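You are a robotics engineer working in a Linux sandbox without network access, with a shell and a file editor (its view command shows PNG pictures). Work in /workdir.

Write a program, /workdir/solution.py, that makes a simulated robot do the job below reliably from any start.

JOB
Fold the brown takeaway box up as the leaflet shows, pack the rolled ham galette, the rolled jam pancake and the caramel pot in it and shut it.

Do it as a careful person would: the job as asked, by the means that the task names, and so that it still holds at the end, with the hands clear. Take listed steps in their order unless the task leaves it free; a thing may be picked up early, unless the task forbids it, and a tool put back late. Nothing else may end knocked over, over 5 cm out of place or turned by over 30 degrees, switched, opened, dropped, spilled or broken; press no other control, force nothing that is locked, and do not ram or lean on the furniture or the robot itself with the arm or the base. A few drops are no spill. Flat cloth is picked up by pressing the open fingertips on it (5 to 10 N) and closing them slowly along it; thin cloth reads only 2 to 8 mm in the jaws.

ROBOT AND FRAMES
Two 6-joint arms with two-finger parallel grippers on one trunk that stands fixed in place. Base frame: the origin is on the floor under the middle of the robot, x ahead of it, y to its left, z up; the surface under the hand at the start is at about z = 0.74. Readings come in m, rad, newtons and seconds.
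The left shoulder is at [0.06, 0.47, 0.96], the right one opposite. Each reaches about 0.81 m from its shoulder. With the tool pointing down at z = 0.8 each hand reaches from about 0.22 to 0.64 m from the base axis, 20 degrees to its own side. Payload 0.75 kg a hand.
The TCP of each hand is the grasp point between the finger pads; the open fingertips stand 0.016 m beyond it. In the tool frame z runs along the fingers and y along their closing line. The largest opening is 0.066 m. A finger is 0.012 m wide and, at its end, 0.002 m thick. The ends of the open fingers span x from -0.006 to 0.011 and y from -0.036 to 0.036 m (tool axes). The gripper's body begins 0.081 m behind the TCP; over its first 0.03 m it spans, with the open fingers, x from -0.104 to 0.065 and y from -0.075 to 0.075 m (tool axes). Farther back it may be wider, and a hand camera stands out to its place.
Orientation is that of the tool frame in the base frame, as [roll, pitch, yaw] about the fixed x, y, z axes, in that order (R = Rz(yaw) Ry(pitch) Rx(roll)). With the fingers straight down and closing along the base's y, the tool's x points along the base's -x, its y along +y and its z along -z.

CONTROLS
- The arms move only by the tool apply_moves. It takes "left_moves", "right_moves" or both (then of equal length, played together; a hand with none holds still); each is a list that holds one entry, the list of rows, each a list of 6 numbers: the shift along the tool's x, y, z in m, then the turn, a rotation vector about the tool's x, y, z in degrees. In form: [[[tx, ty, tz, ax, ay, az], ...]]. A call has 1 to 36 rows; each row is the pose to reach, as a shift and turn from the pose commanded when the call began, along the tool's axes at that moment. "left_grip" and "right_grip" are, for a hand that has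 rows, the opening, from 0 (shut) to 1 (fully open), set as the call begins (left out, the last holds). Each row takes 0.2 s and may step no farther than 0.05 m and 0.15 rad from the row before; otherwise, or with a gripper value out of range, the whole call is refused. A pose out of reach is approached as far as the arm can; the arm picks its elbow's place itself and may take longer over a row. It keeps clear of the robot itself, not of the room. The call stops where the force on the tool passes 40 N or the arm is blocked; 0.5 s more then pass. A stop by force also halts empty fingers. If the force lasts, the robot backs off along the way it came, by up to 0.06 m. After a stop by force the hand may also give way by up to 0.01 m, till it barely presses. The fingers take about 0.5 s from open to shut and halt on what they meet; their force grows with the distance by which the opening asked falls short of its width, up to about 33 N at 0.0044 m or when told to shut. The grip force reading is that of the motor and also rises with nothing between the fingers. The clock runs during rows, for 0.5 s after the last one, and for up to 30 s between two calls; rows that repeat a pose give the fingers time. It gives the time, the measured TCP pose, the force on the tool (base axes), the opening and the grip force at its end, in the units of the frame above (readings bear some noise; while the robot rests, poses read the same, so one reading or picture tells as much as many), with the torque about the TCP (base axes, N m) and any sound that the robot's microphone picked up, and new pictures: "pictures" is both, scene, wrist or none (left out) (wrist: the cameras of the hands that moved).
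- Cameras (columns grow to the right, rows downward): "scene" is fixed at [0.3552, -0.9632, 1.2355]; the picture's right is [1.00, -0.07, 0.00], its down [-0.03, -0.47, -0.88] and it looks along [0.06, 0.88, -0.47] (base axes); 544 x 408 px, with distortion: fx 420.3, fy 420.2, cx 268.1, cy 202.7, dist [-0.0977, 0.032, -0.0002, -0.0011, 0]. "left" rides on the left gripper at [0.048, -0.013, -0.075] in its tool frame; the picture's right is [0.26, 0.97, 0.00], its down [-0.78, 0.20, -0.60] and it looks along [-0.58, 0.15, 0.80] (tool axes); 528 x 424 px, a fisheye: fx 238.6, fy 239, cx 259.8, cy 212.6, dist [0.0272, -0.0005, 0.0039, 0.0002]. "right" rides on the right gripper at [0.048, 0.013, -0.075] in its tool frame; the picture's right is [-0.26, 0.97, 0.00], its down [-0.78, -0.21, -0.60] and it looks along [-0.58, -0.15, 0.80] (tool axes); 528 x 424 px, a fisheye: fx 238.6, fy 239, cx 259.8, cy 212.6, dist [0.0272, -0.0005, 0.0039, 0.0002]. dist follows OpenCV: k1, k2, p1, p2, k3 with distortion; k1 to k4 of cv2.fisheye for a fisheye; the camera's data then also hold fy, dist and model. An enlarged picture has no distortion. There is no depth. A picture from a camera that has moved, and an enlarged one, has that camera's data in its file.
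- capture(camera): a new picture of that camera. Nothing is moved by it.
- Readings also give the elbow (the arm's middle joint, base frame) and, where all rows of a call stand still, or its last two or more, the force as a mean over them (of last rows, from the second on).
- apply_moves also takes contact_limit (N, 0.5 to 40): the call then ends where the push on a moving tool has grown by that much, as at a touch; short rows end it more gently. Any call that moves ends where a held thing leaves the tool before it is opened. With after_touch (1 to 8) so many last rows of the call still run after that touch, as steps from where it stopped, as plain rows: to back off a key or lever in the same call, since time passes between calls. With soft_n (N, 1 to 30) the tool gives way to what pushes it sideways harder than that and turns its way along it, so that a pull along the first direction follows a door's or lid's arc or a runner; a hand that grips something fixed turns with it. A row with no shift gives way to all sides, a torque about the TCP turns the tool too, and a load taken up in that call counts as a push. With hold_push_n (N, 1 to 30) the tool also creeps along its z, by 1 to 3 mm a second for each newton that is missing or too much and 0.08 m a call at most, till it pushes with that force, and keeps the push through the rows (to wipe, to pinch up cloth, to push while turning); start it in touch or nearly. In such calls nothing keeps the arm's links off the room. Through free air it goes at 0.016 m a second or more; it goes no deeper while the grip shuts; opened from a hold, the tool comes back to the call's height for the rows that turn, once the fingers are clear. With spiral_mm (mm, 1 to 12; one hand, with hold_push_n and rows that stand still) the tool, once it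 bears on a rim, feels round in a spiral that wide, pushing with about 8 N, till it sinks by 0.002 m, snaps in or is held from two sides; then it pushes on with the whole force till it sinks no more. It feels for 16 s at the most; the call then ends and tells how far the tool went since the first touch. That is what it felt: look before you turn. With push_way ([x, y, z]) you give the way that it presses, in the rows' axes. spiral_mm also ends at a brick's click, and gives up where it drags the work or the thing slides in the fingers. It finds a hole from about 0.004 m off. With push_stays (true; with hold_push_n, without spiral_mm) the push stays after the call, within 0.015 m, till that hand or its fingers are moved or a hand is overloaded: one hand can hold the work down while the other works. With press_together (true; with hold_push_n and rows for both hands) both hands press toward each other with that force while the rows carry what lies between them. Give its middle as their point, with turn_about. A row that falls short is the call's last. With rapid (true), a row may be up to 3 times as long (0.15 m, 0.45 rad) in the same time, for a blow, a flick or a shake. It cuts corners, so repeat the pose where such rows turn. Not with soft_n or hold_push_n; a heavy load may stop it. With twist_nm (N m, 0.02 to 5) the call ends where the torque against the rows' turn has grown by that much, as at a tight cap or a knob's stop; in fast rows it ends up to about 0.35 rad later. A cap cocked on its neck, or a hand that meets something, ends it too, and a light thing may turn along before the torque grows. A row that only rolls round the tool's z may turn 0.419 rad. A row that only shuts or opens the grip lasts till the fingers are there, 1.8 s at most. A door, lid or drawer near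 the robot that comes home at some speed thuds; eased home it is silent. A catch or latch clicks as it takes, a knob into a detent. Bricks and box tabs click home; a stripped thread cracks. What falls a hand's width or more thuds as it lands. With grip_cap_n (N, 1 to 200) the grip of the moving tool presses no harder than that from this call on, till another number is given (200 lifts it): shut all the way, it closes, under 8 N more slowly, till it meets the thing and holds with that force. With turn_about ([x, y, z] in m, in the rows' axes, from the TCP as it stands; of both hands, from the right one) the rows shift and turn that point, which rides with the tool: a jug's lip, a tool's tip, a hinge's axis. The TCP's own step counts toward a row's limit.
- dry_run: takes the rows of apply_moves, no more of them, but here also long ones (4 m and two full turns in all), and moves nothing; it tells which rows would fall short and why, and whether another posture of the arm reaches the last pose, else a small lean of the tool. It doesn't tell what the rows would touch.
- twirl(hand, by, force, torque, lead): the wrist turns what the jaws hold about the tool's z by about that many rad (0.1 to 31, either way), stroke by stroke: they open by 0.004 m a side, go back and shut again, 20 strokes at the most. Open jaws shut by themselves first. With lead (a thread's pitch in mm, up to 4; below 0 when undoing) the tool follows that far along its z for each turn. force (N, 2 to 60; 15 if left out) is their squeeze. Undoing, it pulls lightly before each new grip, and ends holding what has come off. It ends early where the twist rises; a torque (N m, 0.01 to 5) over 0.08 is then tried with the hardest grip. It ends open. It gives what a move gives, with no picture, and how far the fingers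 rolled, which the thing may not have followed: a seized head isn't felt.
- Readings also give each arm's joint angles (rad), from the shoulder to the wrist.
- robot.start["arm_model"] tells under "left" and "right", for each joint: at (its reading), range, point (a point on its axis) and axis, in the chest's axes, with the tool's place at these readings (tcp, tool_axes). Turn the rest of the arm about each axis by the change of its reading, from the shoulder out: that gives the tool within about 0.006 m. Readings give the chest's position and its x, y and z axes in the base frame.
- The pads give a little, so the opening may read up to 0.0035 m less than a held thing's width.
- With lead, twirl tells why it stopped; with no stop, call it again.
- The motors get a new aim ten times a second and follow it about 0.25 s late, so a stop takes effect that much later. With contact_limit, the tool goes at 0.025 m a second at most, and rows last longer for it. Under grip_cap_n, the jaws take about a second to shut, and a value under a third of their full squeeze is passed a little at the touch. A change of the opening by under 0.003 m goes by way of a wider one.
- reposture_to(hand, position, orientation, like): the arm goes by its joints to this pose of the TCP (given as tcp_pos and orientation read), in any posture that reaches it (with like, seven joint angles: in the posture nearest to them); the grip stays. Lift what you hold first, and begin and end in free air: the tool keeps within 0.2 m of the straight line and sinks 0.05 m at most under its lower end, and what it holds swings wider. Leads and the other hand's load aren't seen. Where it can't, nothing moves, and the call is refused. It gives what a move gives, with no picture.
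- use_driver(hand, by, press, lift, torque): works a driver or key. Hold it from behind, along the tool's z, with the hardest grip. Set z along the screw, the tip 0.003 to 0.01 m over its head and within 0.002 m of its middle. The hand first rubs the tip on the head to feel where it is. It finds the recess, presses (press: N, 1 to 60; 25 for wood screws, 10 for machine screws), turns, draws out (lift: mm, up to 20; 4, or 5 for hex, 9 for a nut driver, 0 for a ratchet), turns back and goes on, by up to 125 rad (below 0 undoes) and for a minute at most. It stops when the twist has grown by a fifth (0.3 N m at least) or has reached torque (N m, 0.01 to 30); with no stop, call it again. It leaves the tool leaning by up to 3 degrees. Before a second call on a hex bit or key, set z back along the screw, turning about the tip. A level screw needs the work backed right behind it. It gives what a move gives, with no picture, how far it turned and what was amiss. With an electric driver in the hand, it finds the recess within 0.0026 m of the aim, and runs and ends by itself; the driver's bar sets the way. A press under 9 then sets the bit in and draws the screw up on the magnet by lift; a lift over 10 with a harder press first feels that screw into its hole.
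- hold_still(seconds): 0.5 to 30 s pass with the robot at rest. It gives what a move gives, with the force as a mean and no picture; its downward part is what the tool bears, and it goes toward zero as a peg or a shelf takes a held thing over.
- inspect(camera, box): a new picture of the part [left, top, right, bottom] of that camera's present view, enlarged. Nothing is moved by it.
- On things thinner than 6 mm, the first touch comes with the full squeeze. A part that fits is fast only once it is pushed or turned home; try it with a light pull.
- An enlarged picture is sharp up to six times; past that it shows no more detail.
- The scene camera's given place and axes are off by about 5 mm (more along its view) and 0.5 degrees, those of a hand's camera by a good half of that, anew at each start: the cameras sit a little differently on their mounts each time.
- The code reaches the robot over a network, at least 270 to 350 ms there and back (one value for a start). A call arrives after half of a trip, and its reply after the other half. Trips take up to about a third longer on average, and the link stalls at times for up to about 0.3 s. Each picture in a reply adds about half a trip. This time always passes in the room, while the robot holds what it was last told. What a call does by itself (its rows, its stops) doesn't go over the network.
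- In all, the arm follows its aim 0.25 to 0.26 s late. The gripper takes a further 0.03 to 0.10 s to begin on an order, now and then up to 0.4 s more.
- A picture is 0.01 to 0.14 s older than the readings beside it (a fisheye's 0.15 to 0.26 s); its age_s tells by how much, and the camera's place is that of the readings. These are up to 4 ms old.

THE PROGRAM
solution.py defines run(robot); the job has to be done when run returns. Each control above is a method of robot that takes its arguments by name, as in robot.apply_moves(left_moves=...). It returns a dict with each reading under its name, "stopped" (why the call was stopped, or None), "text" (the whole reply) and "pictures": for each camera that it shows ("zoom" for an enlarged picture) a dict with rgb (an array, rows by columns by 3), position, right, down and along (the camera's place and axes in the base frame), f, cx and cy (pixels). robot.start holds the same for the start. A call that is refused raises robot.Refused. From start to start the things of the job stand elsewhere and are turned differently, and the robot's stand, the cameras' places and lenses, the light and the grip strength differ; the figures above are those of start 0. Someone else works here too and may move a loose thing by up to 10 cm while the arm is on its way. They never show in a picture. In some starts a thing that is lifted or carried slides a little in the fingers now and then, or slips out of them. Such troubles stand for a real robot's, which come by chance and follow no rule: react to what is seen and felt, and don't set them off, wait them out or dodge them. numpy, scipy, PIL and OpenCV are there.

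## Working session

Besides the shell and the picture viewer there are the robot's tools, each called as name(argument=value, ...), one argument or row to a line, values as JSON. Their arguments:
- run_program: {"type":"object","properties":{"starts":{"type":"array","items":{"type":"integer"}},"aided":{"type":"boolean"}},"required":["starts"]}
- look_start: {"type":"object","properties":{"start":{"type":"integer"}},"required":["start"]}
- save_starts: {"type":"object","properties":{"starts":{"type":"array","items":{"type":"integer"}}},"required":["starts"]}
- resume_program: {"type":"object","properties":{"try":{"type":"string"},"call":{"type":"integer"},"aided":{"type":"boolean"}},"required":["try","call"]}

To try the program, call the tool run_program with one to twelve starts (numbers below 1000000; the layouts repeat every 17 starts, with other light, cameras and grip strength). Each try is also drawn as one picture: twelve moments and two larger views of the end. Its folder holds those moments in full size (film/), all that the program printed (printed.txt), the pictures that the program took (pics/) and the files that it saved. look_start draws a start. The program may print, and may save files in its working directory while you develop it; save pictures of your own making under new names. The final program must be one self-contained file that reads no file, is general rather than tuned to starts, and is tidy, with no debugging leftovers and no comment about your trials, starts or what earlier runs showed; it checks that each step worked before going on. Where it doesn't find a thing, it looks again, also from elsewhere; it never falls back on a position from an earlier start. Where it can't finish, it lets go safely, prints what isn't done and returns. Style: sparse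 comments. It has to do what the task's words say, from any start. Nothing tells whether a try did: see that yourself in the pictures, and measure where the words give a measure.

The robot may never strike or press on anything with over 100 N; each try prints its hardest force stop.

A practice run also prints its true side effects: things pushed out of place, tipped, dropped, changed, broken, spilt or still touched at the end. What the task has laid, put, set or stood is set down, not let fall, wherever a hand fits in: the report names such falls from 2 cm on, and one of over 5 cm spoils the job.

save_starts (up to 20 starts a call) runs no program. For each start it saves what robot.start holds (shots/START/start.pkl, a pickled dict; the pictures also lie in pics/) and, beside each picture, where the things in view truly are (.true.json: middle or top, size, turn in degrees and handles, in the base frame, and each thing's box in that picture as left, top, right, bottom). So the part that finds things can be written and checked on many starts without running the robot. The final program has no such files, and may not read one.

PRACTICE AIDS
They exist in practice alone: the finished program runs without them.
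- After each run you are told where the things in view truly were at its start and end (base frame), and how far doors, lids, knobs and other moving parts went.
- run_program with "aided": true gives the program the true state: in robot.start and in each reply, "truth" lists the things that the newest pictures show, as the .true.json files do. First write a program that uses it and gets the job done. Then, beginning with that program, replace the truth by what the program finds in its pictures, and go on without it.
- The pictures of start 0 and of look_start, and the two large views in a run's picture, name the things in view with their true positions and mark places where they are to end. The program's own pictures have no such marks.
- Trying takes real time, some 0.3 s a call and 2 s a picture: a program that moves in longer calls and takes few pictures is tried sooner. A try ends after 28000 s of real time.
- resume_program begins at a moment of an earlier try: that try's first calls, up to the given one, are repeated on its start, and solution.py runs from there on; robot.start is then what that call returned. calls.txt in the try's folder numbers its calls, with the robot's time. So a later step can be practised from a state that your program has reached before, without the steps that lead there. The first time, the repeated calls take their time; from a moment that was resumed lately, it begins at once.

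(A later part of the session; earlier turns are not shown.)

run_program(
  starts=[105,113,114,118,119,120,121,122],
  aided=true,
)

```text
start 105: the program ran to its end; ended at 1174 s after 559 calls; force stops 0; side effects: caramel pot was let fall 5 cm into its place; picture: runs/097_start105/film.png
truly, at the start (base frame, m): brown takeaway box middle [0.35, -0.248, 0.741], turned 138.0 degrees; rolled ham galette middle [0.489, 0.06, 0.752], turned 113.0 degrees; brown takeaway box inside top [0.348, -0.249, 0.743], turned 138.0 degrees; rolled jam pancake middle [0.266, 0.092, 0.752], turned -5.0 degrees; caramel pot middle [0.335, 0.002, 0.749], turned -179.0 degrees; brown takeaway box left side middle [0.439, -0.329, 0.741], turned to -0.0 degrees (shut 90.0, open 0.0); brown takeaway box left back ear middle [0.365, -0.41, 0.741], turned to 0.0 degrees (shut 90.0, open 0.0); brown takeaway box left front ear middle [0.513, -0.247, 0.741], turned to -0.0 degrees (shut 90.0, open 0.0); brown takeaway box back wall middle [0.275, -0.33, 0.741], turned to -0.0 degrees (shut 90.0, open 0.0); brown takeaway box right front ear middle [0.334, -0.085, 0.741], turned to -0.0 degrees (shut 90.0, open 0.0); brown takeaway box front wall middle [0.424, -0.166, 0.741], turned to -0.0 degrees (shut 90.0, open 0.0); brown takeaway box wall top middle [0.444, -0.144, 0.741], turned to -0.0 degrees (shut 90.0, open 0.0); brown takeaway box left lid wing middle [0.284, -0.485, 0.741], turned to 0.0 degrees (shut 90.0, open 0.0); brown takeaway box inner wall middle [0.464, -0.122, 0.741], turned to -0.0 degrees (shut 90.0, open 0.0); brown takeaway box lid middle [0.204, -0.408, 0.741], turned to -0.0 degrees (shut 90.0, open 0.0); box leaflet middle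 [0.721, -0.338, 0.873], turned -94.0 degrees
truly, at the end (base frame, m): brown takeaway box middle [0.379, -0.028, 0.741], turned -179.0 degrees; brown takeaway box wall top middle [0.378, 0.053, 0.795], turned to 88.4 degrees (shut 90.0, open 0.0); brown takeaway box right front ear middle [0.313, 0.052, 0.768], turned to 89.6 degrees (shut 90.0, open 0.0); brown takeaway box lid middle [0.379, -0.033, 0.792], turned to 92.2 degrees (shut 90.0, open 0.0); brown takeaway box right lid wing middle [0.291, -0.032, 0.771], turned to 93.0 degrees (shut 90.0, open 0.0); brown takeaway box right side middle [0.285, -0.03, 0.768], turned to 89.5 degrees (shut 90.0, open 0.0); brown takeaway box inner wall middle [0.378, 0.049, 0.769], turned to 91.0 degrees (shut 90.0, open 0.0); brown takeaway box lid flap middle [0.378, 0.046, 0.767], turned to 87.8 degrees (shut 90.0, open 0.0); brown takeaway box front wall middle [0.377, 0.056, 0.768], turned to 89.5 degrees (shut 90.0, open 0.0); brown takeaway box right back ear middle [0.315, -0.11, 0.768], turned to 89.6 degrees (shut 90.0, open 0.0); brown takeaway box back wall middle [0.38, -0.112, 0.768], turned to 89.9 degrees (shut 90.0, open 0.0); brown takeaway box left side middle [0.473, -0.026, 0.768], turned to 89.4 degrees (shut 90.0, open 0.0); box leaflet middle [0.721, -0.338, 0.873], turned -94.0 degrees
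truly, parts that move: brown takeaway box left side turns from 90 (shut) to 0 (open) degrees: -0 at the start, -0 to 136.5 on the way, 89.4 at the end; brown takeaway box left back ear turns from 90 (shut) to 0 (open) degrees: 0 at the start, -3.1 to 172 on the way, 89.6 at the end; brown takeaway box left front ear turns from 90 (shut) to 0 (open) degrees: -0 at the start, -3.2 to 132 on the way, 89.6 at the end; brown takeaway box back wall turns from 90 (shut) to 0 (open) degrees: -0 at the start, -0.8 to 90.5 on the way, 89.9 at the end; brown takeaway box right front ear turns from 90 (shut) to 0 (open) degrees: -0 at the start, -0 to 163.9 on the way, 89.6 at the end; brown takeaway box front wall turns from 90 (shut) to 0 (open) degrees: -0 at the start, -0 to 90.6 on the way, 89.5 at the end; brown takeaway box wall top turns from 90 (shut) to 0 (open) degrees: -0 at the start, -0 to 97.4 on the way, 88.4 at the end; brown takeaway box left lid wing turns from 90 (shut) to 0 (open) degrees: 0 at the start, -1.8 to 172 on the way, 93.5 at the end

start 113: the program ran to its end; ended at 1342 s after 608 calls; force stops 0; side effects: order caramel was dropped, not set down; caramel pot was let fall 5 cm into its place; picture: runs/097_start113/film.png
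truly, at the start (base frame, m): brown takeaway box middle [0.433, -0.241, 0.741], turned -167.0 degrees; rolled ham galette middle [0.552, 0.102, 0.752], turned 109.0 degrees; brown takeaway box inside top [0.433, -0.242, 0.743], turned -167.0 degrees; rolled jam pancake middle [0.366, 0.132, 0.752], turned -30.0 degrees; caramel pot middle [0.419, 0.031, 0.749], turned -15.0 degrees; brown takeaway box front wall middle [0.408, -0.133, 0.741], turned to -0.0 degrees (shut 90.0, open 0.0); brown takeaway box wall top middle [0.401, -0.104, 0.741], turned to -0.0 degrees (shut 90.0, open 0.0); brown takeaway box right front ear middle [0.291, -0.16, 0.741], turned to -0.0 degrees (shut 90.0, open 0.0); brown takeaway box right side middle [0.315, -0.268, 0.741], turned to 0.0 degrees (shut 90.0, open 0.0); brown takeaway box inner wall middle [0.395, -0.075, 0.741], turned to -0.0 degrees (shut 90.0, open 0.0); brown takeaway box left front ear middle [0.526, -0.107, 0.741], turned to -0.0 degrees (shut 90.0, open 0.0); brown takeaway box left side middle [0.55, -0.214, 0.741], turned to 0.0 degrees (shut 90.0, open 0.0); brown takeaway box back wall middle [0.457, -0.349, 0.741], turned to -0.0 degrees (shut 90.0, open 0.0); brown takeaway box right back ear middle [0.34, -0.375, 0.741], turned to 0.0 degrees (shut 90.0, open 0.0); brown takeaway box left back ear middle [0.575, -0.321, 0.741], turned to 0.0 degrees (shut 90.0, open 0.0); brown takeaway box lid middle [0.481, -0.452, 0.741], turned to 0.0 degrees (shut 90.0, open 0.0)
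truly, at the end (base frame, m): brown takeaway box middle [0.369, -0.021, 0.741], turned -178.0 degrees; rolled ham galette middle [0.407, -0.029, 0.755], turned 103.0 degrees; brown takeaway box inside top [0.369, -0.023, 0.743], turned -178.0 degrees; rolled jam pancake middle [0.32, -0.028, 0.755], turned -86.0 degrees; caramel pot middle [0.429, 0.076, 0.765], turned 2.0 degrees; brown takeaway box lid flap middle [0.38, -0.287, 0.872], turned to 52.3 degrees (shut 90.0, open 0.0); brown takeaway box wall top middle [0.366, 0.059, 0.794], turned to 90.5 degrees (shut 90.0, open 0.0); brown takeaway box lid middle [0.377, -0.22, 0.806], turned to 10.1 degrees (shut 90.0, open 0.0); brown takeaway box right lid wing middle [0.289, -0.215, 0.825], turned to 93.5 degrees (shut 90.0, open 0.0); brown takeaway box left lid wing middle [0.465, -0.208, 0.825], turned to 93.2 degrees (shut 90.0, open 0.0); brown takeaway box front wall middle [0.365, 0.063, 0.768], turned to 89.5 degrees (shut 90.0, open 0.0); brown takeaway box inner wall middle [0.366, 0.056, 0.768], turned to 88.7 degrees (shut 90.0, open 0.0); brown takeaway box left side middle [0.463, -0.018, 0.768], turned to 89.5 degrees (shut 90.0, open 0.0); brown takeaway box back wall middle [0.373, -0.13, 0.752], turned to 23.4 degrees (shut 90.0, open 0.0); brown takeaway box right back ear middle [0.307, -0.105, 0.768], turned to 90.2 degrees (shut 90.0, open 0.0); brown takeaway box left back ear middle [0.437, -0.1, 0.768], turned to 89.5 degrees (shut 90.0, open 0.0)
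truly, parts that move: brown takeaway box front wall turns from 90 (shut) to 0 (open) degrees: -0 at the start, -0 to 90.6 on the way, 89.5 at the end; brown takeaway box wall top turns from 90 (shut) to 0 (open) degrees: -0 at the start, -0 to 96.8 on the way, 90.5 at the end; brown takeaway box right front ear turns from 90 (shut) to 0 (open) degrees: -0 at the start, -0 to 158.9 on the way, 89.6 at the end; brown takeaway box right side turns from 90 (shut) to 0 (open) degrees: 0 at the start, 0 to 127.8 on the way, 89.5 at the end; brown takeaway box inner wall turns from 90 (shut) to 0 (open) degrees: -0 at the start, -0 to 109.4 on the way, 88.7 at the end; brown takeaway box left front ear turns from 90 (shut) to 0 (open) degrees: -0 at the start, -3.1 to 131.1 on the way, 89.6 at the end; brown takeaway box left side turns from 90 (shut) to 0 (open) degrees: 0 at the start, 0 to 136.5 on the way, 89.5 at the end; brown takeaway box back wall turns from 90 (shut) to 0 (open) degrees: -0 at the start, -0.4 to 23.4 on the way, 23.4 at the end

start 114: the program ran to its end; ended at 1248 s after 595 calls; force stops 0; side effects: rolled ham galette was let fall 4 cm into its place; picture: runs/097_start114/film.png
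truly, at the start (base frame, m): brown takeaway box middle [0.4, -0.122, 0.741], turned 179.0 degrees; rolled ham galette middle [0.539, 0.118, 0.752], turned 26.0 degrees; brown takeaway box inside top [0.4, -0.124, 0.743], turned 179.0 degrees; rolled jam pancake middle [0.425, 0.163, 0.752], turned -98.0 degrees; caramel pot middle [0.336, 0.225, 0.749], turned 149.0 degrees; brown takeaway box inner wall middle [0.402, 0.048, 0.741], turned to -0.0 degrees (shut 90.0, open 0.0); brown takeaway box right side middle [0.279, -0.12, 0.741], turned to 0.0 degrees (shut 90.0, open 0.0); brown takeaway box wall top middle [0.402, 0.019, 0.741], turned to -0.0 degrees (shut 90.0, open 0.0); brown takeaway box right front ear middle [0.281, -0.01, 0.741], turned to -0.0 degrees (shut 90.0, open 0.0); brown takeaway box front wall middle [0.401, -0.011, 0.741], turned to -0.0 degrees (shut 90.0, open 0.0); brown takeaway box right back ear middle [0.278, -0.23, 0.741], turned to 0.0 degrees (shut 90.0, open 0.0); brown takeaway box back wall middle [0.398, -0.233, 0.741], turned to -0.0 degrees (shut 90.0, open 0.0); brown takeaway box left front ear middle [0.522, -0.014, 0.741], turned to -0.0 degrees (shut 90.0, open 0.0); brown takeaway box right lid wing middle [0.286, -0.34, 0.741], turned to 0.0 degrees (shut 90.0, open 0.0); brown takeaway box left side middle [0.52, -0.124, 0.741], turned to 0.0 degrees (shut 90.0, open 0.0); brown takeaway box lid middle [0.396, -0.338, 0.741], turned to 0.0 degrees (shut 90.0, open 0.0)
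truly, at the end (base frame, m): brown takeaway box wall top middle [0.368, 0.044, 0.795], turned to 86.6 degrees (shut 90.0, open 0.0); brown takeaway box right front ear middle [0.303, 0.043, 0.768], turned to 89.6 degrees (shut 90.0, open 0.0); brown takeaway box right lid wing middle [0.28, -0.041, 0.771], turned to 92.2 degrees (shut 90.0, open 0.0); brown takeaway box lid middle [0.369, -0.043, 0.791], turned to 92.6 degrees (shut 90.0, open 0.0); brown takeaway box right side middle [0.274, -0.038, 0.768], turned to 89.5 degrees (shut 90.0, open 0.0); brown takeaway box inner wall middle [0.368, 0.04, 0.769], turned to 92.6 degrees (shut 90.0, open 0.0); brown takeaway box lid flap middle [0.368, 0.036, 0.766], turned to 87.5 degrees (shut 90.0, open 0.0); brown takeaway box front wall middle [0.368, 0.047, 0.768], turned to 89.5 degrees (shut 90.0, open 0.0); brown takeaway box right back ear middle [0.304, -0.119, 0.768], turned to 89.6 degrees (shut 90.0, open 0.0); brown takeaway box back wall middle [0.369, -0.122, 0.768], turned to 89.8 degrees (shut 90.0, open 0.0); brown takeaway box left side middle [0.463, -0.037, 0.768], turned to 89.5 degrees (shut 90.0, open 0.0); box leaflet middle [0.729, -0.252, 0.873], turned -98.0 degrees
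truly, parts that move: brown takeaway box inner wall turns from 90 (shut) to 0 (open) degrees: -0 at the start, -0 to 110.2 on the way, 92.6 at the end; brown takeaway box right side turns from 90 (shut) to 0 (open) degrees: 0 at the start, 0 to 133.9 on the way, 89.5 at the end; brown takeaway box wall top turns from 90 (shut) to 0 (open) degrees: -0 at the start, -0 to 96.4 on the way, 86.6 at the end; brown takeaway box right front ear turns from 90 (shut) to 0 (open) degrees: -0 at the start, -0.1 to 164.1 on the way, 89.6 at the end; brown takeaway box front wall turns from 90 (shut) to 0 (open) degrees: -0 at the start, -0 to 90.6 on the way, 89.5 at the end; brown takeaway box right back ear turns from 90 (shut) to 0 (open) degrees: 0 at the start, -0.3 to 172 on the way, 89.6 at the end; brown takeaway box back wall turns from 90 (shut) to 0 (open) degrees: -0 at the start, -1.1 to 90.5 on the way, 89.8 at the end; brown takeaway box left front ear turns from 90 (shut) to 0 (open) degrees: -0 at the start, -1.7 to 136.7 on the way, 89.6 at the end

start 118: the program ran to its end; ended at 1127 s after 570 calls; force stops 0; side effects: none; picture: runs/097_start118/film.png
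truly, at the start (base frame, m): brown takeaway box middle [0.474, -0.213, 0.741], turned 179.0 degrees; rolled ham galette middle [0.562, 0.045, 0.752], turned -20.0 degrees; brown takeaway box inside top [0.474, -0.214, 0.743], turned 179.0 degrees; rolled jam pancake middle [0.371, 0.192, 0.752], turned 151.0 degrees; caramel pot middle [0.316, 0.042, 0.749], turned 12.0 degrees; brown takeaway box right side middle [0.354, -0.21, 0.741], turned to 0.0 degrees (shut 90.0, open 0.0); brown takeaway box right front ear middle [0.356, -0.1, 0.741], turned to -0.0 degrees (shut 90.0, open 0.0); brown takeaway box right back ear middle [0.352, -0.32, 0.741], turned to 0.0 degrees (shut 90.0, open 0.0); brown takeaway box front wall middle [0.477, -0.102, 0.741], turned to -0.0 degrees (shut 90.0, open 0.0); brown takeaway box back wall middle [0.472, -0.323, 0.741], turned to -0.0 degrees (shut 90.0, open 0.0); brown takeaway box wall top middle [0.477, -0.072, 0.741], turned to -0.0 degrees (shut 90.0, open 0.0); brown takeaway box inner wall middle [0.478, -0.043, 0.741], turned to -0.0 degrees (shut 90.0, open 0.0); brown takeaway box right lid wing middle [0.36, -0.43, 0.741], turned to 0.0 degrees (shut 90.0, open 0.0); brown takeaway box left side middle [0.595, -0.215, 0.741], turned to 0.0 degrees (shut 90.0, open 0.0); brown takeaway box lid middle [0.47, -0.429, 0.741], turned to 0.0 degrees (shut 90.0, open 0.0); brown takeaway box left front ear middle [0.597, -0.105, 0.741], turned to -0.0 degrees (shut 90.0, open 0.0)
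truly, at the end (base frame, m): brown takeaway box middle [0.376, -0.038, 0.741], turned 179.0 degrees; brown takeaway box wall top middle [0.378, 0.043, 0.795], turned to 90.3 degrees (shut 90.0, open 0.0); brown takeaway box right lid wing middle [0.288, -0.039, 0.771], turned to 94.5 degrees (shut 90.0, open 0.0); brown takeaway box lid middle [0.376, -0.043, 0.792], turned to 92.6 degrees (shut 90.0, open 0.0); brown takeaway box right side middle [0.282, -0.036, 0.768], turned to 89.5 degrees (shut 90.0, open 0.0); brown takeaway box inner wall middle [0.378, 0.04, 0.768], turned to 89.9 degrees (shut 90.0, open 0.0); brown takeaway box lid flap middle [0.378, 0.036, 0.767], turned to 86.3 degrees (shut 90.0, open 0.0); brown takeaway box front wall middle [0.378, 0.047, 0.768], turned to 89.5 degrees (shut 90.0, open 0.0); brown takeaway box right back ear middle [0.31, -0.117, 0.768], turned to 89.6 degrees (shut 90.0, open 0.0); brown takeaway box back wall middle [0.375, -0.122, 0.768], turned to 89.4 degrees (shut 90.0, open 0.0); brown takeaway box left side middle [0.471, -0.04, 0.768], turned to 89.5 degrees (shut 90.0, open 0.0); box leaflet middle [0.733, -0.341, 0.873], turned -95.0 degrees
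truly, parts that move: brown takeaway box right side turns from 90 (shut) to 0 (open) degrees: 0 at the start, 0 to 129.1 on the way, 89.5 at the end; brown takeaway box right front ear turns from 90 (shut) to 0 (open) degrees: -0 at the start, -0 to 162.5 on the way, 89.6 at the end; brown takeaway box right back ear turns from 90 (shut) to 0 (open) degrees: 0 at the start, -0.5 to 172 on the way, 89.6 at the end; brown takeaway box front wall turns from 90 (shut) to 0 (open) degrees: -0 at the start, -0 to 90.6 on the way, 89.5 at the end; brown takeaway box back wall turns from 90 (shut) to 0 (open) degrees: -0 at the start, -2.1 to 90.5 on the way, 89.4 at the end; brown takeaway box wall top turns from 90 (shut) to 0 (open) degrees: -0 at the start, -0 to 96.9 on the way, 90.3 at the end; brown takeaway box inner wall turns from 90 (shut) to 0 (open) degrees: -0 at the start, -0 to 109.5 on the way, 89.9 at the end; brown takeaway box right lid wing turns from 90 (shut) to 0 (open) degrees: 0 at the start, -0.7 to 172 on the way, 94.5 at the end

start 119: the program ran to its end; ended at 1062 s after 509 calls; force stops 0; side effects: rolled ham galette was let fall 2 cm into its place; picture: runs/097_start119/film.png
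truly, at the start (base frame, m): brown takeaway box middle [0.346, -0.168, 0.741], turned 171.0 degrees; rolled ham galette middle [0.456, 0.086, 0.752], turned -9.0 degrees; brown takeaway box inside top [0.346, -0.169, 0.743], turned 171.0 degrees; rolled jam pancake middle [0.381, 0.211, 0.752], turned 70.0 degrees; caramel pot middle [0.271, 0.222, 0.749], turned -9.0 degrees; brown takeaway box right side middle [0.227, -0.15, 0.741], turned to 0.0 degrees (shut 90.0, open 0.0); brown takeaway box right front ear middle [0.244, -0.041, 0.741], turned to -0.0 degrees (shut 90.0, open 0.0); brown takeaway box front wall middle [0.363, -0.058, 0.741], turned to -0.0 degrees (shut 90.0, open 0.0); brown takeaway box wall top middle [0.367, -0.029, 0.741], turned to -0.0 degrees (shut 90.0, open 0.0); brown takeaway box inner wall middle [0.372, 0.0, 0.741], turned to -0.0 degrees (shut 90.0, open 0.0); brown takeaway box right back ear middle [0.211, -0.258, 0.741], turned to 0.0 degrees (shut 90.0, open 0.0); brown takeaway box back wall middle [0.33, -0.277, 0.741], turned to -0.0 degrees (shut 90.0, open 0.0); brown takeaway box left side middle [0.466, -0.186, 0.741], turned to 0.0 degrees (shut 90.0, open 0.0); brown takeaway box left front ear middle [0.482, -0.077, 0.741], turned to -0.0 degrees (shut 90.0, open 0.0); brown takeaway box left back ear middle [0.449, -0.295, 0.741], turned to 0.0 degrees (shut 90.0, open 0.0); brown takeaway box right lid wing middle [0.205, -0.368, 0.741], turned to 0.0 degrees (shut 90.0, open 0.0)
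truly, at the end (base frame, m): brown takeaway box middle [0.373, -0.033, 0.741], turned 179.0 degrees; brown takeaway box wall top middle [0.374, 0.048, 0.794], turned to 91.4 degrees (shut 90.0, open 0.0); brown takeaway box right front ear middle [0.309, 0.049, 0.768], turned to 89.6 degrees (shut 90.0, open 0.0); brown takeaway box lid middle [0.373, -0.039, 0.792], turned to 93.4 degrees (shut 90.0, open 0.0); brown takeaway box right lid wing middle [0.284, -0.035, 0.771], turned to 93.7 degrees (shut 90.0, open 0.0); brown takeaway box right side middle [0.278, -0.031, 0.768], turned to 89.5 degrees (shut 90.0, open 0.0); brown takeaway box lid flap middle [0.374, 0.041, 0.767], turned to 85.1 degrees (shut 90.0, open 0.0); brown takeaway box inner wall middle [0.374, 0.045, 0.768], turned to 89.1 degrees (shut 90.0, open 0.0); brown takeaway box front wall middle [0.374, 0.051, 0.768], turned to 89.5 degrees (shut 90.0, open 0.0); brown takeaway box right back ear middle [0.306, -0.112, 0.768], turned to 89.5 degrees (shut 90.0, open 0.0); brown takeaway box back wall middle [0.371, -0.118, 0.768], turned to 88.5 degrees (shut 90.0, open 0.0); brown takeaway box left side middle [0.467, -0.035, 0.768], turned to 89.6 degrees (shut 90.0, open 0.0); box leaflet middle [0.725, -0.267, 0.873], turned -83.0 degrees
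truly, parts that move: brown takeaway box right side turns from 90 (shut) to 0 (open) degrees: 0 at the start, 0 to 131.7 on the way, 89.5 at the end; brown takeaway box right front ear turns from 90 (shut) to 0 (open) degrees: -0 at the start, -0 to 164.1 on the way, 89.6 at the end; brown takeaway box front wall turns from 90 (shut) to 0 (open) degrees: -0 at the start, -0 to 90.6 on the way, 89.5 at the end; brown takeaway box wall top turns from 90 (shut) to 0 (open) degrees: -0 at the start, -0 to 96.7 on the way, 91.4 at the end; brown takeaway box inner wall turns from 90 (shut) to 0 (open) degrees: -0 at the start, -0 to 109.4 on the way, 89.1 at the end; brown takeaway box right back ear turns from 90 (shut) to 0 (open) degrees: 0 at the start, -1.9 to 172 on the way, 89.5 at the end; brown takeaway box back wall turns from 90 (shut) to 0 (open) degrees: -0 at the start, -0.6 to 90.5 on the way, 88.5 at the end; brown takeaway box left side turns from 90 (shut) to 0 (open) degrees: 0 at the start, 0 to 136.7 on the way, 89.6 at the end

start 120: the program ran to its end; ended at 1079 s after 510 calls; force stops 0; side effects: order caramel was dropped, not set down; caramel pot was let fall 6 cm into its place; picture: runs/097_start120/film.png
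truly, at the start (base frame, m): brown takeaway box middle [0.379, -0.057, 0.741], turned -148.0 degrees; rolled ham galette middle [0.552, 0.289, 0.752], turned 124.0 degrees; brown takeaway box inside top [0.38, -0.058, 0.743], turned -148.0 degrees; rolled jam pancake middle [0.321, 0.334, 0.752], turned 142.0 degrees; caramel pot middle [0.342, 0.217, 0.749], turned -123.0 degrees; brown takeaway box front wall middle [0.32, 0.037, 0.741], turned to -0.0 degrees (shut 90.0, open 0.0); brown takeaway box wall top middle [0.304, 0.062, 0.741], turned to -0.0 degrees (shut 90.0, open 0.0); brown takeaway box right side middle [0.277, -0.121, 0.741], turned to 0.0 degrees (shut 90.0, open 0.0); brown takeaway box inner wall middle [0.288, 0.087, 0.741], turned to -0.0 degrees (shut 90.0, open 0.0); brown takeaway box right front ear middle [0.218, -0.028, 0.741], turned to -0.0 degrees (shut 90.0, open 0.0); brown takeaway box left side middle [0.481, 0.008, 0.741], turned to 0.0 degrees (shut 90.0, open 0.0); brown takeaway box left front ear middle [0.422, 0.101, 0.741], turned to -0.0 degrees (shut 90.0, open 0.0); brown takeaway box back wall middle [0.438, -0.15, 0.741], turned to -0.0 degrees (shut 90.0, open 0.0); brown takeaway box right back ear middle [0.336, -0.214, 0.741], turned to 0.0 degrees (shut 90.0, open 0.0); brown takeaway box left back ear middle [0.54, -0.085, 0.741], turned to 0.0 degrees (shut 90.0, open 0.0); brown takeaway box lid middle [0.495, -0.239, 0.741], turned to 0.0 degrees (shut 90.0, open 0.0)
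truly, at the end (base frame, m): brown takeaway box middle [0.365, -0.029, 0.741], turned -180.0 degrees; rolled ham galette middle [0.426, -0.041, 0.755], turned 90.0 degrees; brown takeaway box inside top [0.365, -0.031, 0.743], turned -180.0 degrees; rolled jam pancake middle [0.308, -0.036, 0.755], turned 96.0 degrees; caramel pot middle [0.352, -0.002, 0.765], turned -105.0 degrees; brown takeaway box lid flap middle [0.365, -0.295, 0.873], turned to 53.0 degrees (shut 90.0, open 0.0); brown takeaway box lid middle [0.365, -0.227, 0.808], turned to 6.5 degrees (shut 90.0, open 0.0); brown takeaway box right lid wing middle [0.277, -0.219, 0.827], turned to 94.0 degrees (shut 90.0, open 0.0); brown takeaway box left lid wing middle [0.453, -0.219, 0.827], turned to 93.9 degrees (shut 90.0, open 0.0); brown takeaway box wall top middle [0.365, 0.052, 0.794], turned to 92.3 degrees (shut 90.0, open 0.0); brown takeaway box front wall middle [0.365, 0.055, 0.768], turned to 89.5 degrees (shut 90.0, open 0.0); brown takeaway box inner wall middle [0.365, 0.048, 0.768], turned to 86.9 degrees (shut 90.0, open 0.0); brown takeaway box back wall middle [0.365, -0.137, 0.753], turned to 26.4 degrees (shut 90.0, open 0.0); brown takeaway box left side middle [0.459, -0.029, 0.768], turned to 89.5 degrees (shut 90.0, open 0.0); brown takeaway box right back ear middle [0.3, -0.11, 0.768], turned to 89.7 degrees (shut 90.0, open 0.0); brown takeaway box left back ear middle [0.43, -0.11, 0.768], turned to 89.3 degrees (shut 90.0, open 0.0)
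truly, parts that move: brown takeaway box front wall turns from 90 (shut) to 0 (open) degrees: -0 at the start, -0 to 90.9 on the way, 89.5 at the end; brown takeaway box wall top turns from 90 (shut) to 0 (open) degrees: -0 at the start, -0 to 95.9 on the way, 92.3 at the end; brown takeaway box right side turns from 90 (shut) to 0 (open) degrees: 0 at the start, 0 to 127 on the way, 89.5 at the end; brown takeaway box inner wall turns from 90 (shut) to 0 (open) degrees: -0 at the start, -0 to 109.2 on the way, 86.9 at the end; brown takeaway box right front ear turns from 90 (shut) to 0 (open) degrees: -0 at the start, -0 to 163.6 on the way, 89.6 at the end; brown takeaway box left side turns from 90 (shut) to 0 (open) degrees: 0 at the start, 0 to 136.4 on the way, 89.5 at the end; brown takeaway box left front ear turns from 90 (shut) to 0 (open) degrees: -0 at the start, -3 to 137 on the way, 89.6 at the end; brown takeaway box back wall turns from 90 (shut) to 0 (open) degrees: -0 at the start, -0.7 to 26.4 on the way, 26.4 at the end

start 121: the program ran to its end; ended at 1028 s after 480 calls; force stops 0; side effects: order caramel was dropped, not set down; caramel pot was let fall 5 cm into its place; picture: runs/097_start121/film.png
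truly, at the start (base frame, m): brown takeaway box middle [0.387, -0.111, 0.741], turned 173.0 degrees; rolled ham galette middle [0.627, 0.096, 0.752], turned -46.0 degrees; brown takeaway box inside top [0.386, -0.112, 0.743], turned 173.0 degrees; rolled jam pancake middle [0.46, 0.161, 0.752], turned 18.0 degrees; caramel pot middle [0.311, 0.138, 0.749], turned 36.0 degrees; brown takeaway box right side middle [0.267, -0.095, 0.741], turned to -0.0 degrees (shut 90.0, open 0.0); brown takeaway box right back ear middle [0.253, -0.205, 0.741], turned to 0.0 degrees (shut 90.0, open 0.0); brown takeaway box back wall middle [0.373, -0.221, 0.741], turned to -0.0 degrees (shut 90.0, open 0.0); brown takeaway box right front ear middle [0.281, 0.014, 0.741], turned to -0.0 degrees (shut 90.0, open 0.0); brown takeaway box front wall middle [0.401, -0.001, 0.741], turned to -0.0 degrees (shut 90.0, open 0.0); brown takeaway box wall top middle [0.404, 0.029, 0.741], turned to -0.0 degrees (shut 90.0, open 0.0); brown takeaway box inner wall middle [0.408, 0.058, 0.741], turned to -0.0 degrees (shut 90.0, open 0.0); brown takeaway box left side middle [0.506, -0.126, 0.741], turned to 0.0 degrees (shut 90.0, open 0.0); brown takeaway box left back ear middle [0.492, -0.235, 0.741], turned to 0.0 degrees (shut 90.0, open 0.0); brown takeaway box right lid wing middle [0.25, -0.315, 0.741], turned to 0.0 degrees (shut 90.0, open 0.0); brown takeaway box lid middle [0.359, -0.325, 0.741], turned to 0.0 degrees (shut 90.0, open 0.0)
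truly, at the end (base frame, m): brown takeaway box middle [0.351, -0.037, 0.741], turned -178.0 degrees; rolled ham galette middle [0.404, -0.039, 0.755], turned -93.0 degrees; brown takeaway box inside top [0.351, -0.038, 0.743], turned -178.0 degrees; rolled jam pancake middle [0.3, -0.041, 0.755], turned 91.0 degrees; caramel pot middle [0.349, 0.02, 0.766], turned 13.0 degrees; brown takeaway box lid flap middle [0.358, -0.299, 0.879], turned to 53.1 degrees (shut 90.0, open 0.0); brown takeaway box lid middle [0.356, -0.231, 0.814], turned to -1.2 degrees (shut 90.0, open 0.0); brown takeaway box left lid wing middle [0.443, -0.221, 0.833], turned to 94.6 degrees (shut 90.0, open 0.0); brown takeaway box right lid wing middle [0.268, -0.225, 0.833], turned to 94.8 degrees (shut 90.0, open 0.0); brown takeaway box wall top middle [0.348, 0.044, 0.794], turned to 91.7 degrees (shut 90.0, open 0.0); brown takeaway box front wall middle [0.348, 0.048, 0.768], turned to 89.5 degrees (shut 90.0, open 0.0); brown takeaway box inner wall middle [0.348, 0.04, 0.768], turned to 87.5 degrees (shut 90.0, open 0.0); brown takeaway box left side middle [0.445, -0.034, 0.768], turned to 89.3 degrees (shut 90.0, open 0.0); brown takeaway box back wall middle [0.353, -0.143, 0.756], turned to 33.9 degrees (shut 90.0, open 0.0); brown takeaway box left back ear middle [0.418, -0.116, 0.768], turned to 89.6 degrees (shut 90.0, open 0.0); brown takeaway box right back ear middle [0.288, -0.119, 0.768], turned to 89.6 degrees (shut 90.0, open 0.0)
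truly, parts that move: brown takeaway box right side turns from 90 (shut) to 0 (open) degrees: -0 at the start, -0 to 129.3 on the way, 89.5 at the end; brown takeaway box right back ear turns from 90 (shut) to 0 (open) degrees: 0 at the start, -0.9 to 172 on the way, 89.6 at the end; brown takeaway box back wall turns from 90 (shut) to 0 (open) degrees: -0 at the start, -0.9 to 87.9 on the way, 33.9 at the end; brown takeaway box right front ear turns from 90 (shut) to 0 (open) degrees: -0 at the start, -0 to 158.7 on the way, 89.6 at the end; brown takeaway box front wall turns from 90 (shut) to 0 (open) degrees: -0 at the start, -0 to 90.7 on the way, 89.5 at the end; brown takeaway box wall top turns from 90 (shut) to 0 (open) degrees: -0 at the start, -0 to 96.4 on the way, 91.7 at the end; brown takeaway box inner wall turns from 90 (shut) to 0 (open) degrees: -0 at the start, -0 to 109.1 on the way, 87.5 at the end; brown takeaway box left side turns from 90 (shut) to 0 (open) degrees: 0 at the start, 0 to 136.6 on the way, 89.3 at the end

start 122: the program ran to its end; ended at 1170 s after 558 calls; force stops 0; side effects: order caramel was dropped, not set down; caramel pot was let fall 6 cm into its place; picture: runs/097_start122/film.png
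truly, at the start (base frame, m): brown takeaway box middle [0.35, -0.248, 0.741], turned 138.0 degrees; rolled ham galette middle [0.489, 0.06, 0.752], turned 113.0 degrees; brown takeaway box inside top [0.348, -0.249, 0.743], turned 138.0 degrees; rolled jam pancake middle [0.266, 0.092, 0.752], turned -5.0 degrees; caramel pot middle [0.335, 0.002, 0.749], turned -179.0 degrees; brown takeaway box left side middle [0.439, -0.329, 0.741], turned to -0.0 degrees (shut 90.0, open 0.0); brown takeaway box left back ear middle [0.365, -0.41, 0.741], turned to 0.0 degrees (shut 90.0, open 0.0); brown takeaway box back wall middle [0.275, -0.33, 0.741], turned to -0.0 degrees (shut 90.0, open 0.0); brown takeaway box left front ear middle [0.513, -0.247, 0.741], turned to -0.0 degrees (shut 90.0, open 0.0); brown takeaway box left lid wing middle [0.284, -0.485, 0.741], turned to 0.0 degrees (shut 90.0, open 0.0); brown takeaway box front wall middle [0.424, -0.166, 0.741], turned to -0.0 degrees (shut 90.0, open 0.0); brown takeaway box lid middle [0.204, -0.408, 0.741], turned to -0.0 degrees (shut 90.0, open 0.0); brown takeaway box wall top middle [0.444, -0.144, 0.741], turned to -0.0 degrees (shut 90.0, open 0.0); brown takeaway box right front ear middle [0.334, -0.085, 0.741], turned to -0.0 degrees (shut 90.0, open 0.0); brown takeaway box right side middle [0.26, -0.167, 0.741], turned to 0.0 degrees (shut 90.0, open 0.0); brown takeaway box right back ear middle [0.186, -0.249, 0.741], turned to 0.0 degrees (shut 90.0, open 0.0)
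truly, at the end (base frame, m): brown takeaway box middle [0.376, -0.033, 0.741], turned -179.0 degrees; brown takeaway box wall top middle [0.375, 0.048, 0.795], turned to 88.4 degrees (shut 90.0, open 0.0); brown takeaway box right lid wing middle [0.288, -0.036, 0.771], turned to 93.8 degrees (shut 90.0, open 0.0); brown takeaway box lid middle [0.376, -0.038, 0.791], turned to 92.3 degrees (shut 90.0, open 0.0); brown takeaway box right side middle [0.282, -0.034, 0.768], turned to 89.5 degrees (shut 90.0, open 0.0); brown takeaway box inner wall middle [0.375, 0.045, 0.769], turned to 92.0 degrees (shut 90.0, open 0.0); brown takeaway box lid flap middle [0.375, 0.042, 0.766], turned to 86.5 degrees (shut 90.0, open 0.0); brown takeaway box front wall middle [0.375, 0.052, 0.768], turned to 89.5 degrees (shut 90.0, open 0.0); brown takeaway box right back ear middle [0.312, -0.114, 0.768], turned to 89.7 degrees (shut 90.0, open 0.0); brown takeaway box back wall middle [0.377, -0.117, 0.768], turned to 90.1 degrees (shut 90.0, open 0.0); brown takeaway box left side middle [0.47, -0.032, 0.768], turned to 89.5 degrees (shut 90.0, open 0.0); box leaflet middle [0.721, -0.338, 0.873], turned -94.0 degrees
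truly, parts that move: brown takeaway box left side turns from 90 (shut) to 0 (open) degrees: -0 at the start, -0 to 137.3 on the way, 89.5 at the end; brown takeaway box left back ear turns from 90 (shut) to 0 (open) degrees: 0 at the start, -4 to 172 on the way, 89.7 at the end; brown takeaway box back wall turns from 90 (shut) to 0 (open) degrees: -0 at the start, -0.2 to 90.5 on the way, 90.1 at the end; brown takeaway box left front ear turns from 90 (shut) to 0 (open) degrees: -0 at the start, -4 to 133.8 on the way, 89.6 at the end; brown takeaway box left lid wing turns from 90 (shut) to 0 (open) degrees: 0 at the start, -2 to 172 on the way, 93.6 at the end; brown takeaway box front wall turns from 90 (shut) to 0 (open) degrees: -0 at the start, -0 to 90.7 on the way, 89.5 at the end; brown takeaway box lid turns from 90 (shut) to 0 (open) degrees: -0 at the start, -1.4 to 92.3 on the way, 92.3 at the end; brown takeaway box wall top turns from 90 (shut) to 0 (open) degrees: -0 at the start, -0 to 96.4 on the way, 88.4 at the end
```

```bash
cd /workdir && for s in 120 121 122 105; do echo "--- $s"; sed -n '/drop pot/,$p' runs/097_start$s/out.txt | cut -c1-150 | head -16; done; echo --- 113;  sed -n '/drop pot/,$p' runs/097_start113/out.txt | cut -c1-150 | head -30; echo --- 114; sed -n '/=.* tuck/,$p' runs/097_start114/out.txt | grep -v "^S" | cut -c1-130 | head -50
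```

```text
--- 120
=432 drop pot 9
=434 dropped
D carry stop test drop
The pot slipped out of the fingers.
L439  @365 -29 -1 e -1 -0 0.2  {'EBn': (77, 90)}
F440 pot true [ 368   -1  752 -125    0] uv [ 2. 29.] err -1 -1 0 False
L443  @365 -29 -1 e -2 0 0.2  {'EBn': (77, 90)}
F444 galette true [415 -35 755  90 180] uv [49. -5.] err 2 -1 0 True
F445 pancake true [316 -35 755  90   0] uv [-50.  -6.] err 0 0 0 True
F446 pot true [ 368   -1  752 -125    0] uv [ 2. 29.] err -1 1 0 True
D carry pot [367.   0. 180.] -> [364. -30. 180.] lean 7 off 0 cpu 39
F449 pot true [ 368   -1  752 -125    0] uv [ 2. 29.] err -1 0 0 True
S451 pot lift 0 seen [0 0 0] true [-1  0] z 12 tilt 0
  !! 452 carry/carry {'lroom': 25}
  !! 453 carry/carry {'lroom': 25}
D carry stop the pot is not alone between the fingers
--- 121
=442 drop pot 8
=444 dropped
D carry stop test drop
The pot slipped out of the fingers.
F450 pot true [352  24 766  13  74] uv [-0. 57.] err 4 1 0 False
F454 galette true [407 -34 755 -93   0] uv [53. -4.] err 1 -1 2 True
F455 pancake true [303 -37 755  91   0] uv [-51.  -3.] err 1 0 1 True
EXC 480 Failed('the pot was not found') ['seq:if on: b.attempt(f); b.point(name)', 'attempt:return stage()', 'fill:self.check_contents()', 'check_cont
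--- 122
=486 drop pot 9
=488 dropped
D carry stop test drop
The pot slipped out of the fingers.
F494 pot true [ 368  -27  752 -177    0] uv [-1. 14.] err 0 0 0 False
F498 galette true [419 -41 755  90   0] uv [50.  2.] err 1 -1 0 True
F499 pancake true [315 -43 755  88   0] uv [-54.  -3.] err -1 0 0 True
F500 pot true [ 368  -27  752 -177    0] uv [-1. 14.] err 0 0 0 True
D carry pot [367. -27. 178.] -> [367. -41. 178.] lean 24 off -2 cpu 49
F503 pot true [ 368  -27  752 -177    0] uv [-1. 14.] err 1 0 0 True
S505 pot lift 0 seen [0 0 0] true [2 0] z 12 tilt 0
S509 pot lift 14 seen None true [3 3] z 10 tilt 0
S513 pot lift 40 seen None true [0 2] z 11 tilt 0
F518 pot true [ 366  -41  752 -177    0] uv [-2. -0.] err 0 0 0 True
F522 galette true [419 -41 755  90   0] uv [50.  3.] err 1 -1 0 True
F523 pancake true [315 -43 755  88   0] uv [-53.  -4.] err -1 0 0 True
--- 105
=458 drop pot 9
=460 dropped
D carry stop test drop
The pot slipped out of the fingers.
F466 pot true [ 387  -15  764 -178   44] uv [17. 15.] err -3 1 0 False
F470 galette true [417 -35 755  89   0] uv [48. -6.] err 4 -3 -2 True
F471 pancake true [319 -34 755 -90   0] uv [-50.  -4.] err 0 0 0 True
F472 pot true [ 387  -15  764 -178   44] uv [17. 15.] err -4 -4 0 True
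=472 D right_pot
D carry pot [382. -19. 180.] -> [385. 225. 540.] lean 15 off -1 cpu 41
F475 pot true [ 387  -15  764 -178   44] uv [17. 15.] err 7 0 0 False
F479 galette true [417 -35 755  89   0] uv [48. -6.] err 4 -3 -2 True
F480 pancake true [319 -34 755 -90   0] uv [-50.  -4.] err 0 0 0 True
F481 pot true [ 387  -15  764 -178   44] uv [17. 15.] err -4 -3 0 False
=481 D right_pot
D carry pot [382. -19. 180.] -> [385. 225. 540.] lean 15 off -1 cpu 42
--- 113
=474 drop pot 7
=476 dropped
D carry stop test drop
The pot slipped out of the fingers.
FF482-496 [-1  1 -2] [-2  2 -3] [2 5 0] .
F497 pot true [432  65 765   1  90] uv [65. 94.] err 2 4 0 False
D carry pot [434.  70. 181.] -> [368. -30. 181.] lean 15 off -1 cpu 45
FF500-514 [-1  1 -2] [-2  2 -3] [2 4 0] .
F515 pot true [432  65 765   1  90] uv [65. 94.] err 2 3 0 True
S517 pot lift 0 seen None true [2 3] z 25 tilt 90
FF519-533 [-1  1 -2] [-2  2 -3] [-2 -1  0] .
F534 pot true [432  65 765   1  90] uv [65. 94.] err -1 -1 0 True
S536 pot lift 0 seen None true [-2 -1] z 25 tilt 90
D carry stop the pot is not alone between the fingers
L543 T90 @368 -29 1 e -1 -0 0.2  
FF544-558 [ 12   8 -11] [-2  2 -3] [-1 -2  0] .
F559 pot true [431  66 765   1  91] uv [64. 95.] err 0 -2 0 True
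D carry pot [430.  64. 181.] -> [368. -30. 541.] lean 24 off -2 cpu 51
F562 pot true [431  66 765   1  91] uv [64. 95.] err 3 -6 0 False
=562 D right_pot
D carry pot [434.  60. 181.] -> [475. 210. 180.] lean 0 off 0 cpu 51
FF565-579 [ 12   8 -11] [-2  2 -3] [-2 -1  0] .
F580 pot true [431  66 765   1  91] uv [64. 95.] err -1 -1 0 True
S582 pot lift 0 seen None true [-2 -1] z 25 tilt 91
EXC 608 Failed('the pot was not found') ['seq:if on: b.attempt(f); b.point(name)', 'attempt:return stage()', 'fill:self.right_pot()', "right_pot:s.poi
--- 114
=338 tuck
FF346-349 [-1  3  1] [0 1 2] [-1  1  0] .
D carry galette [519. 215.  90.] -> [416. -34.  90.] lean 24 off -2 cpu 32
F352 galette true [520 212 752  89   0] uv [154. 244.] err 0 1 1 True
=358 drop galette 9
=360 dropped
D carry stop test drop
The galette slipped out of the fingers.
L365 B32 @364 -30 -0 e -0 0 0.4  
F366 galette true [426 -13 782  84  26] uv [61. 18.] err 0 0 3 False
=366 D nudge galette
F373 galette true [425 -23 755  85   0] uv [61.  8.] err 0 0 2 True
D carry pancake [430. 166.  84.] -> [313. -34.  90.] lean 7 off 0 cpu 35
F376 pancake true [430 165 752 -98   0] uv [ 64. 196.] err 1 1 2 True
=382 drop pancake 5
=384 dropped
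D carry stop test drop
The pancake slipped out of the fingers.
F390 pancake true [381 111 780 -95  27] uv [ 16. 142.] err 0 17 -3 False
D carry pancake [382. 128.  81.] -> [313. -34.  90.] lean 7 off 0 cpu 37
F393 pancake true [381 111 780 -95  27] uv [ 16. 142.] err 0 2 0 False
D carry pancake [381. 114.  84.] -> [313. -34.  90.] lean 7 off 0 cpu 38
F396 pancake true [381 111 780 -95  27] uv [ 16. 142.] err 0 8 0 True
L405  @364 -30 -0 e -1 1 0.3 194 0.89 {'EBn': (76, 90)}
D carry stop the pancake is not held well
F412 pancake true [381 111 780 -94  27] uv [ 16. 142.] err 0 7 -1 True
D carry pancake [381. 118.  84.] -> [313. -34.  90.] lean 7 off 0 cpu 40
F415 pancake true [381 111 780 -94  27] uv [ 16. 142.] err 0 4 -1 True
D carry stop the pancake is not held well
F427 pancake true [380 113 780 -94  27] uv [ 16. 144.] err 0 7 -1 True
D carry pancake [380. 120.  84.] -> [313. -34.  90.] lean 7 off 0 cpu 41
F430 pancake true [380 113 780 -94  27] uv [ 16. 144.] err 0 7 -1 True
L439  @364 -30 -0 e -0 4 0.2 186 0.85 {'EBn': (64, 90)}
F445 pancake true [316 -42 755 -78   0] uv [-48. -11.] err -1 0 -2 False
D carry pot [342. 240.   0.] -> [364. -27. 180.] lean 15 off -1 cpu 43
F449 pot true [343 239 749 149   0] uv [-23. 270.] err 0 1 0 True
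=455 drop pot 8
=457 dropped
D carry stop test drop
The pot slipped out of the fingers.
L462  @364 -30 -0 e -1 1 0.4  {'EBn': (64, 90)}
F463 pot true [ 357   -5  752 -148  180] uv [-8. 26.] err 0 0 0 False
L466  @364 -30 -0 e -1 1 0.3  {'EBn': (65, 90)}
F467 galette true [425 -23 755  85   0] uv [61.  9.] err 1 0 0 True
F468 pancake true [316 -42 755 -78   0] uv [-48. -11.] err 0 -1 -2 True
F469 pot true [ 357   -5  752 -148  180] uv [-8. 26.] err -3 -1 0 True
D carry galette [427. -22.  84.] -> [445. 135. 150.] lean 34 off 11 cpu 45
F472 galette true [425 -23 755  85   0] uv [61.  9.] err -4 -1 0 True
D stage stop something is in the left hand's way
FF486-497 [ 2 -8 12] [ 0 -1 -2] [5 4 0] .
```

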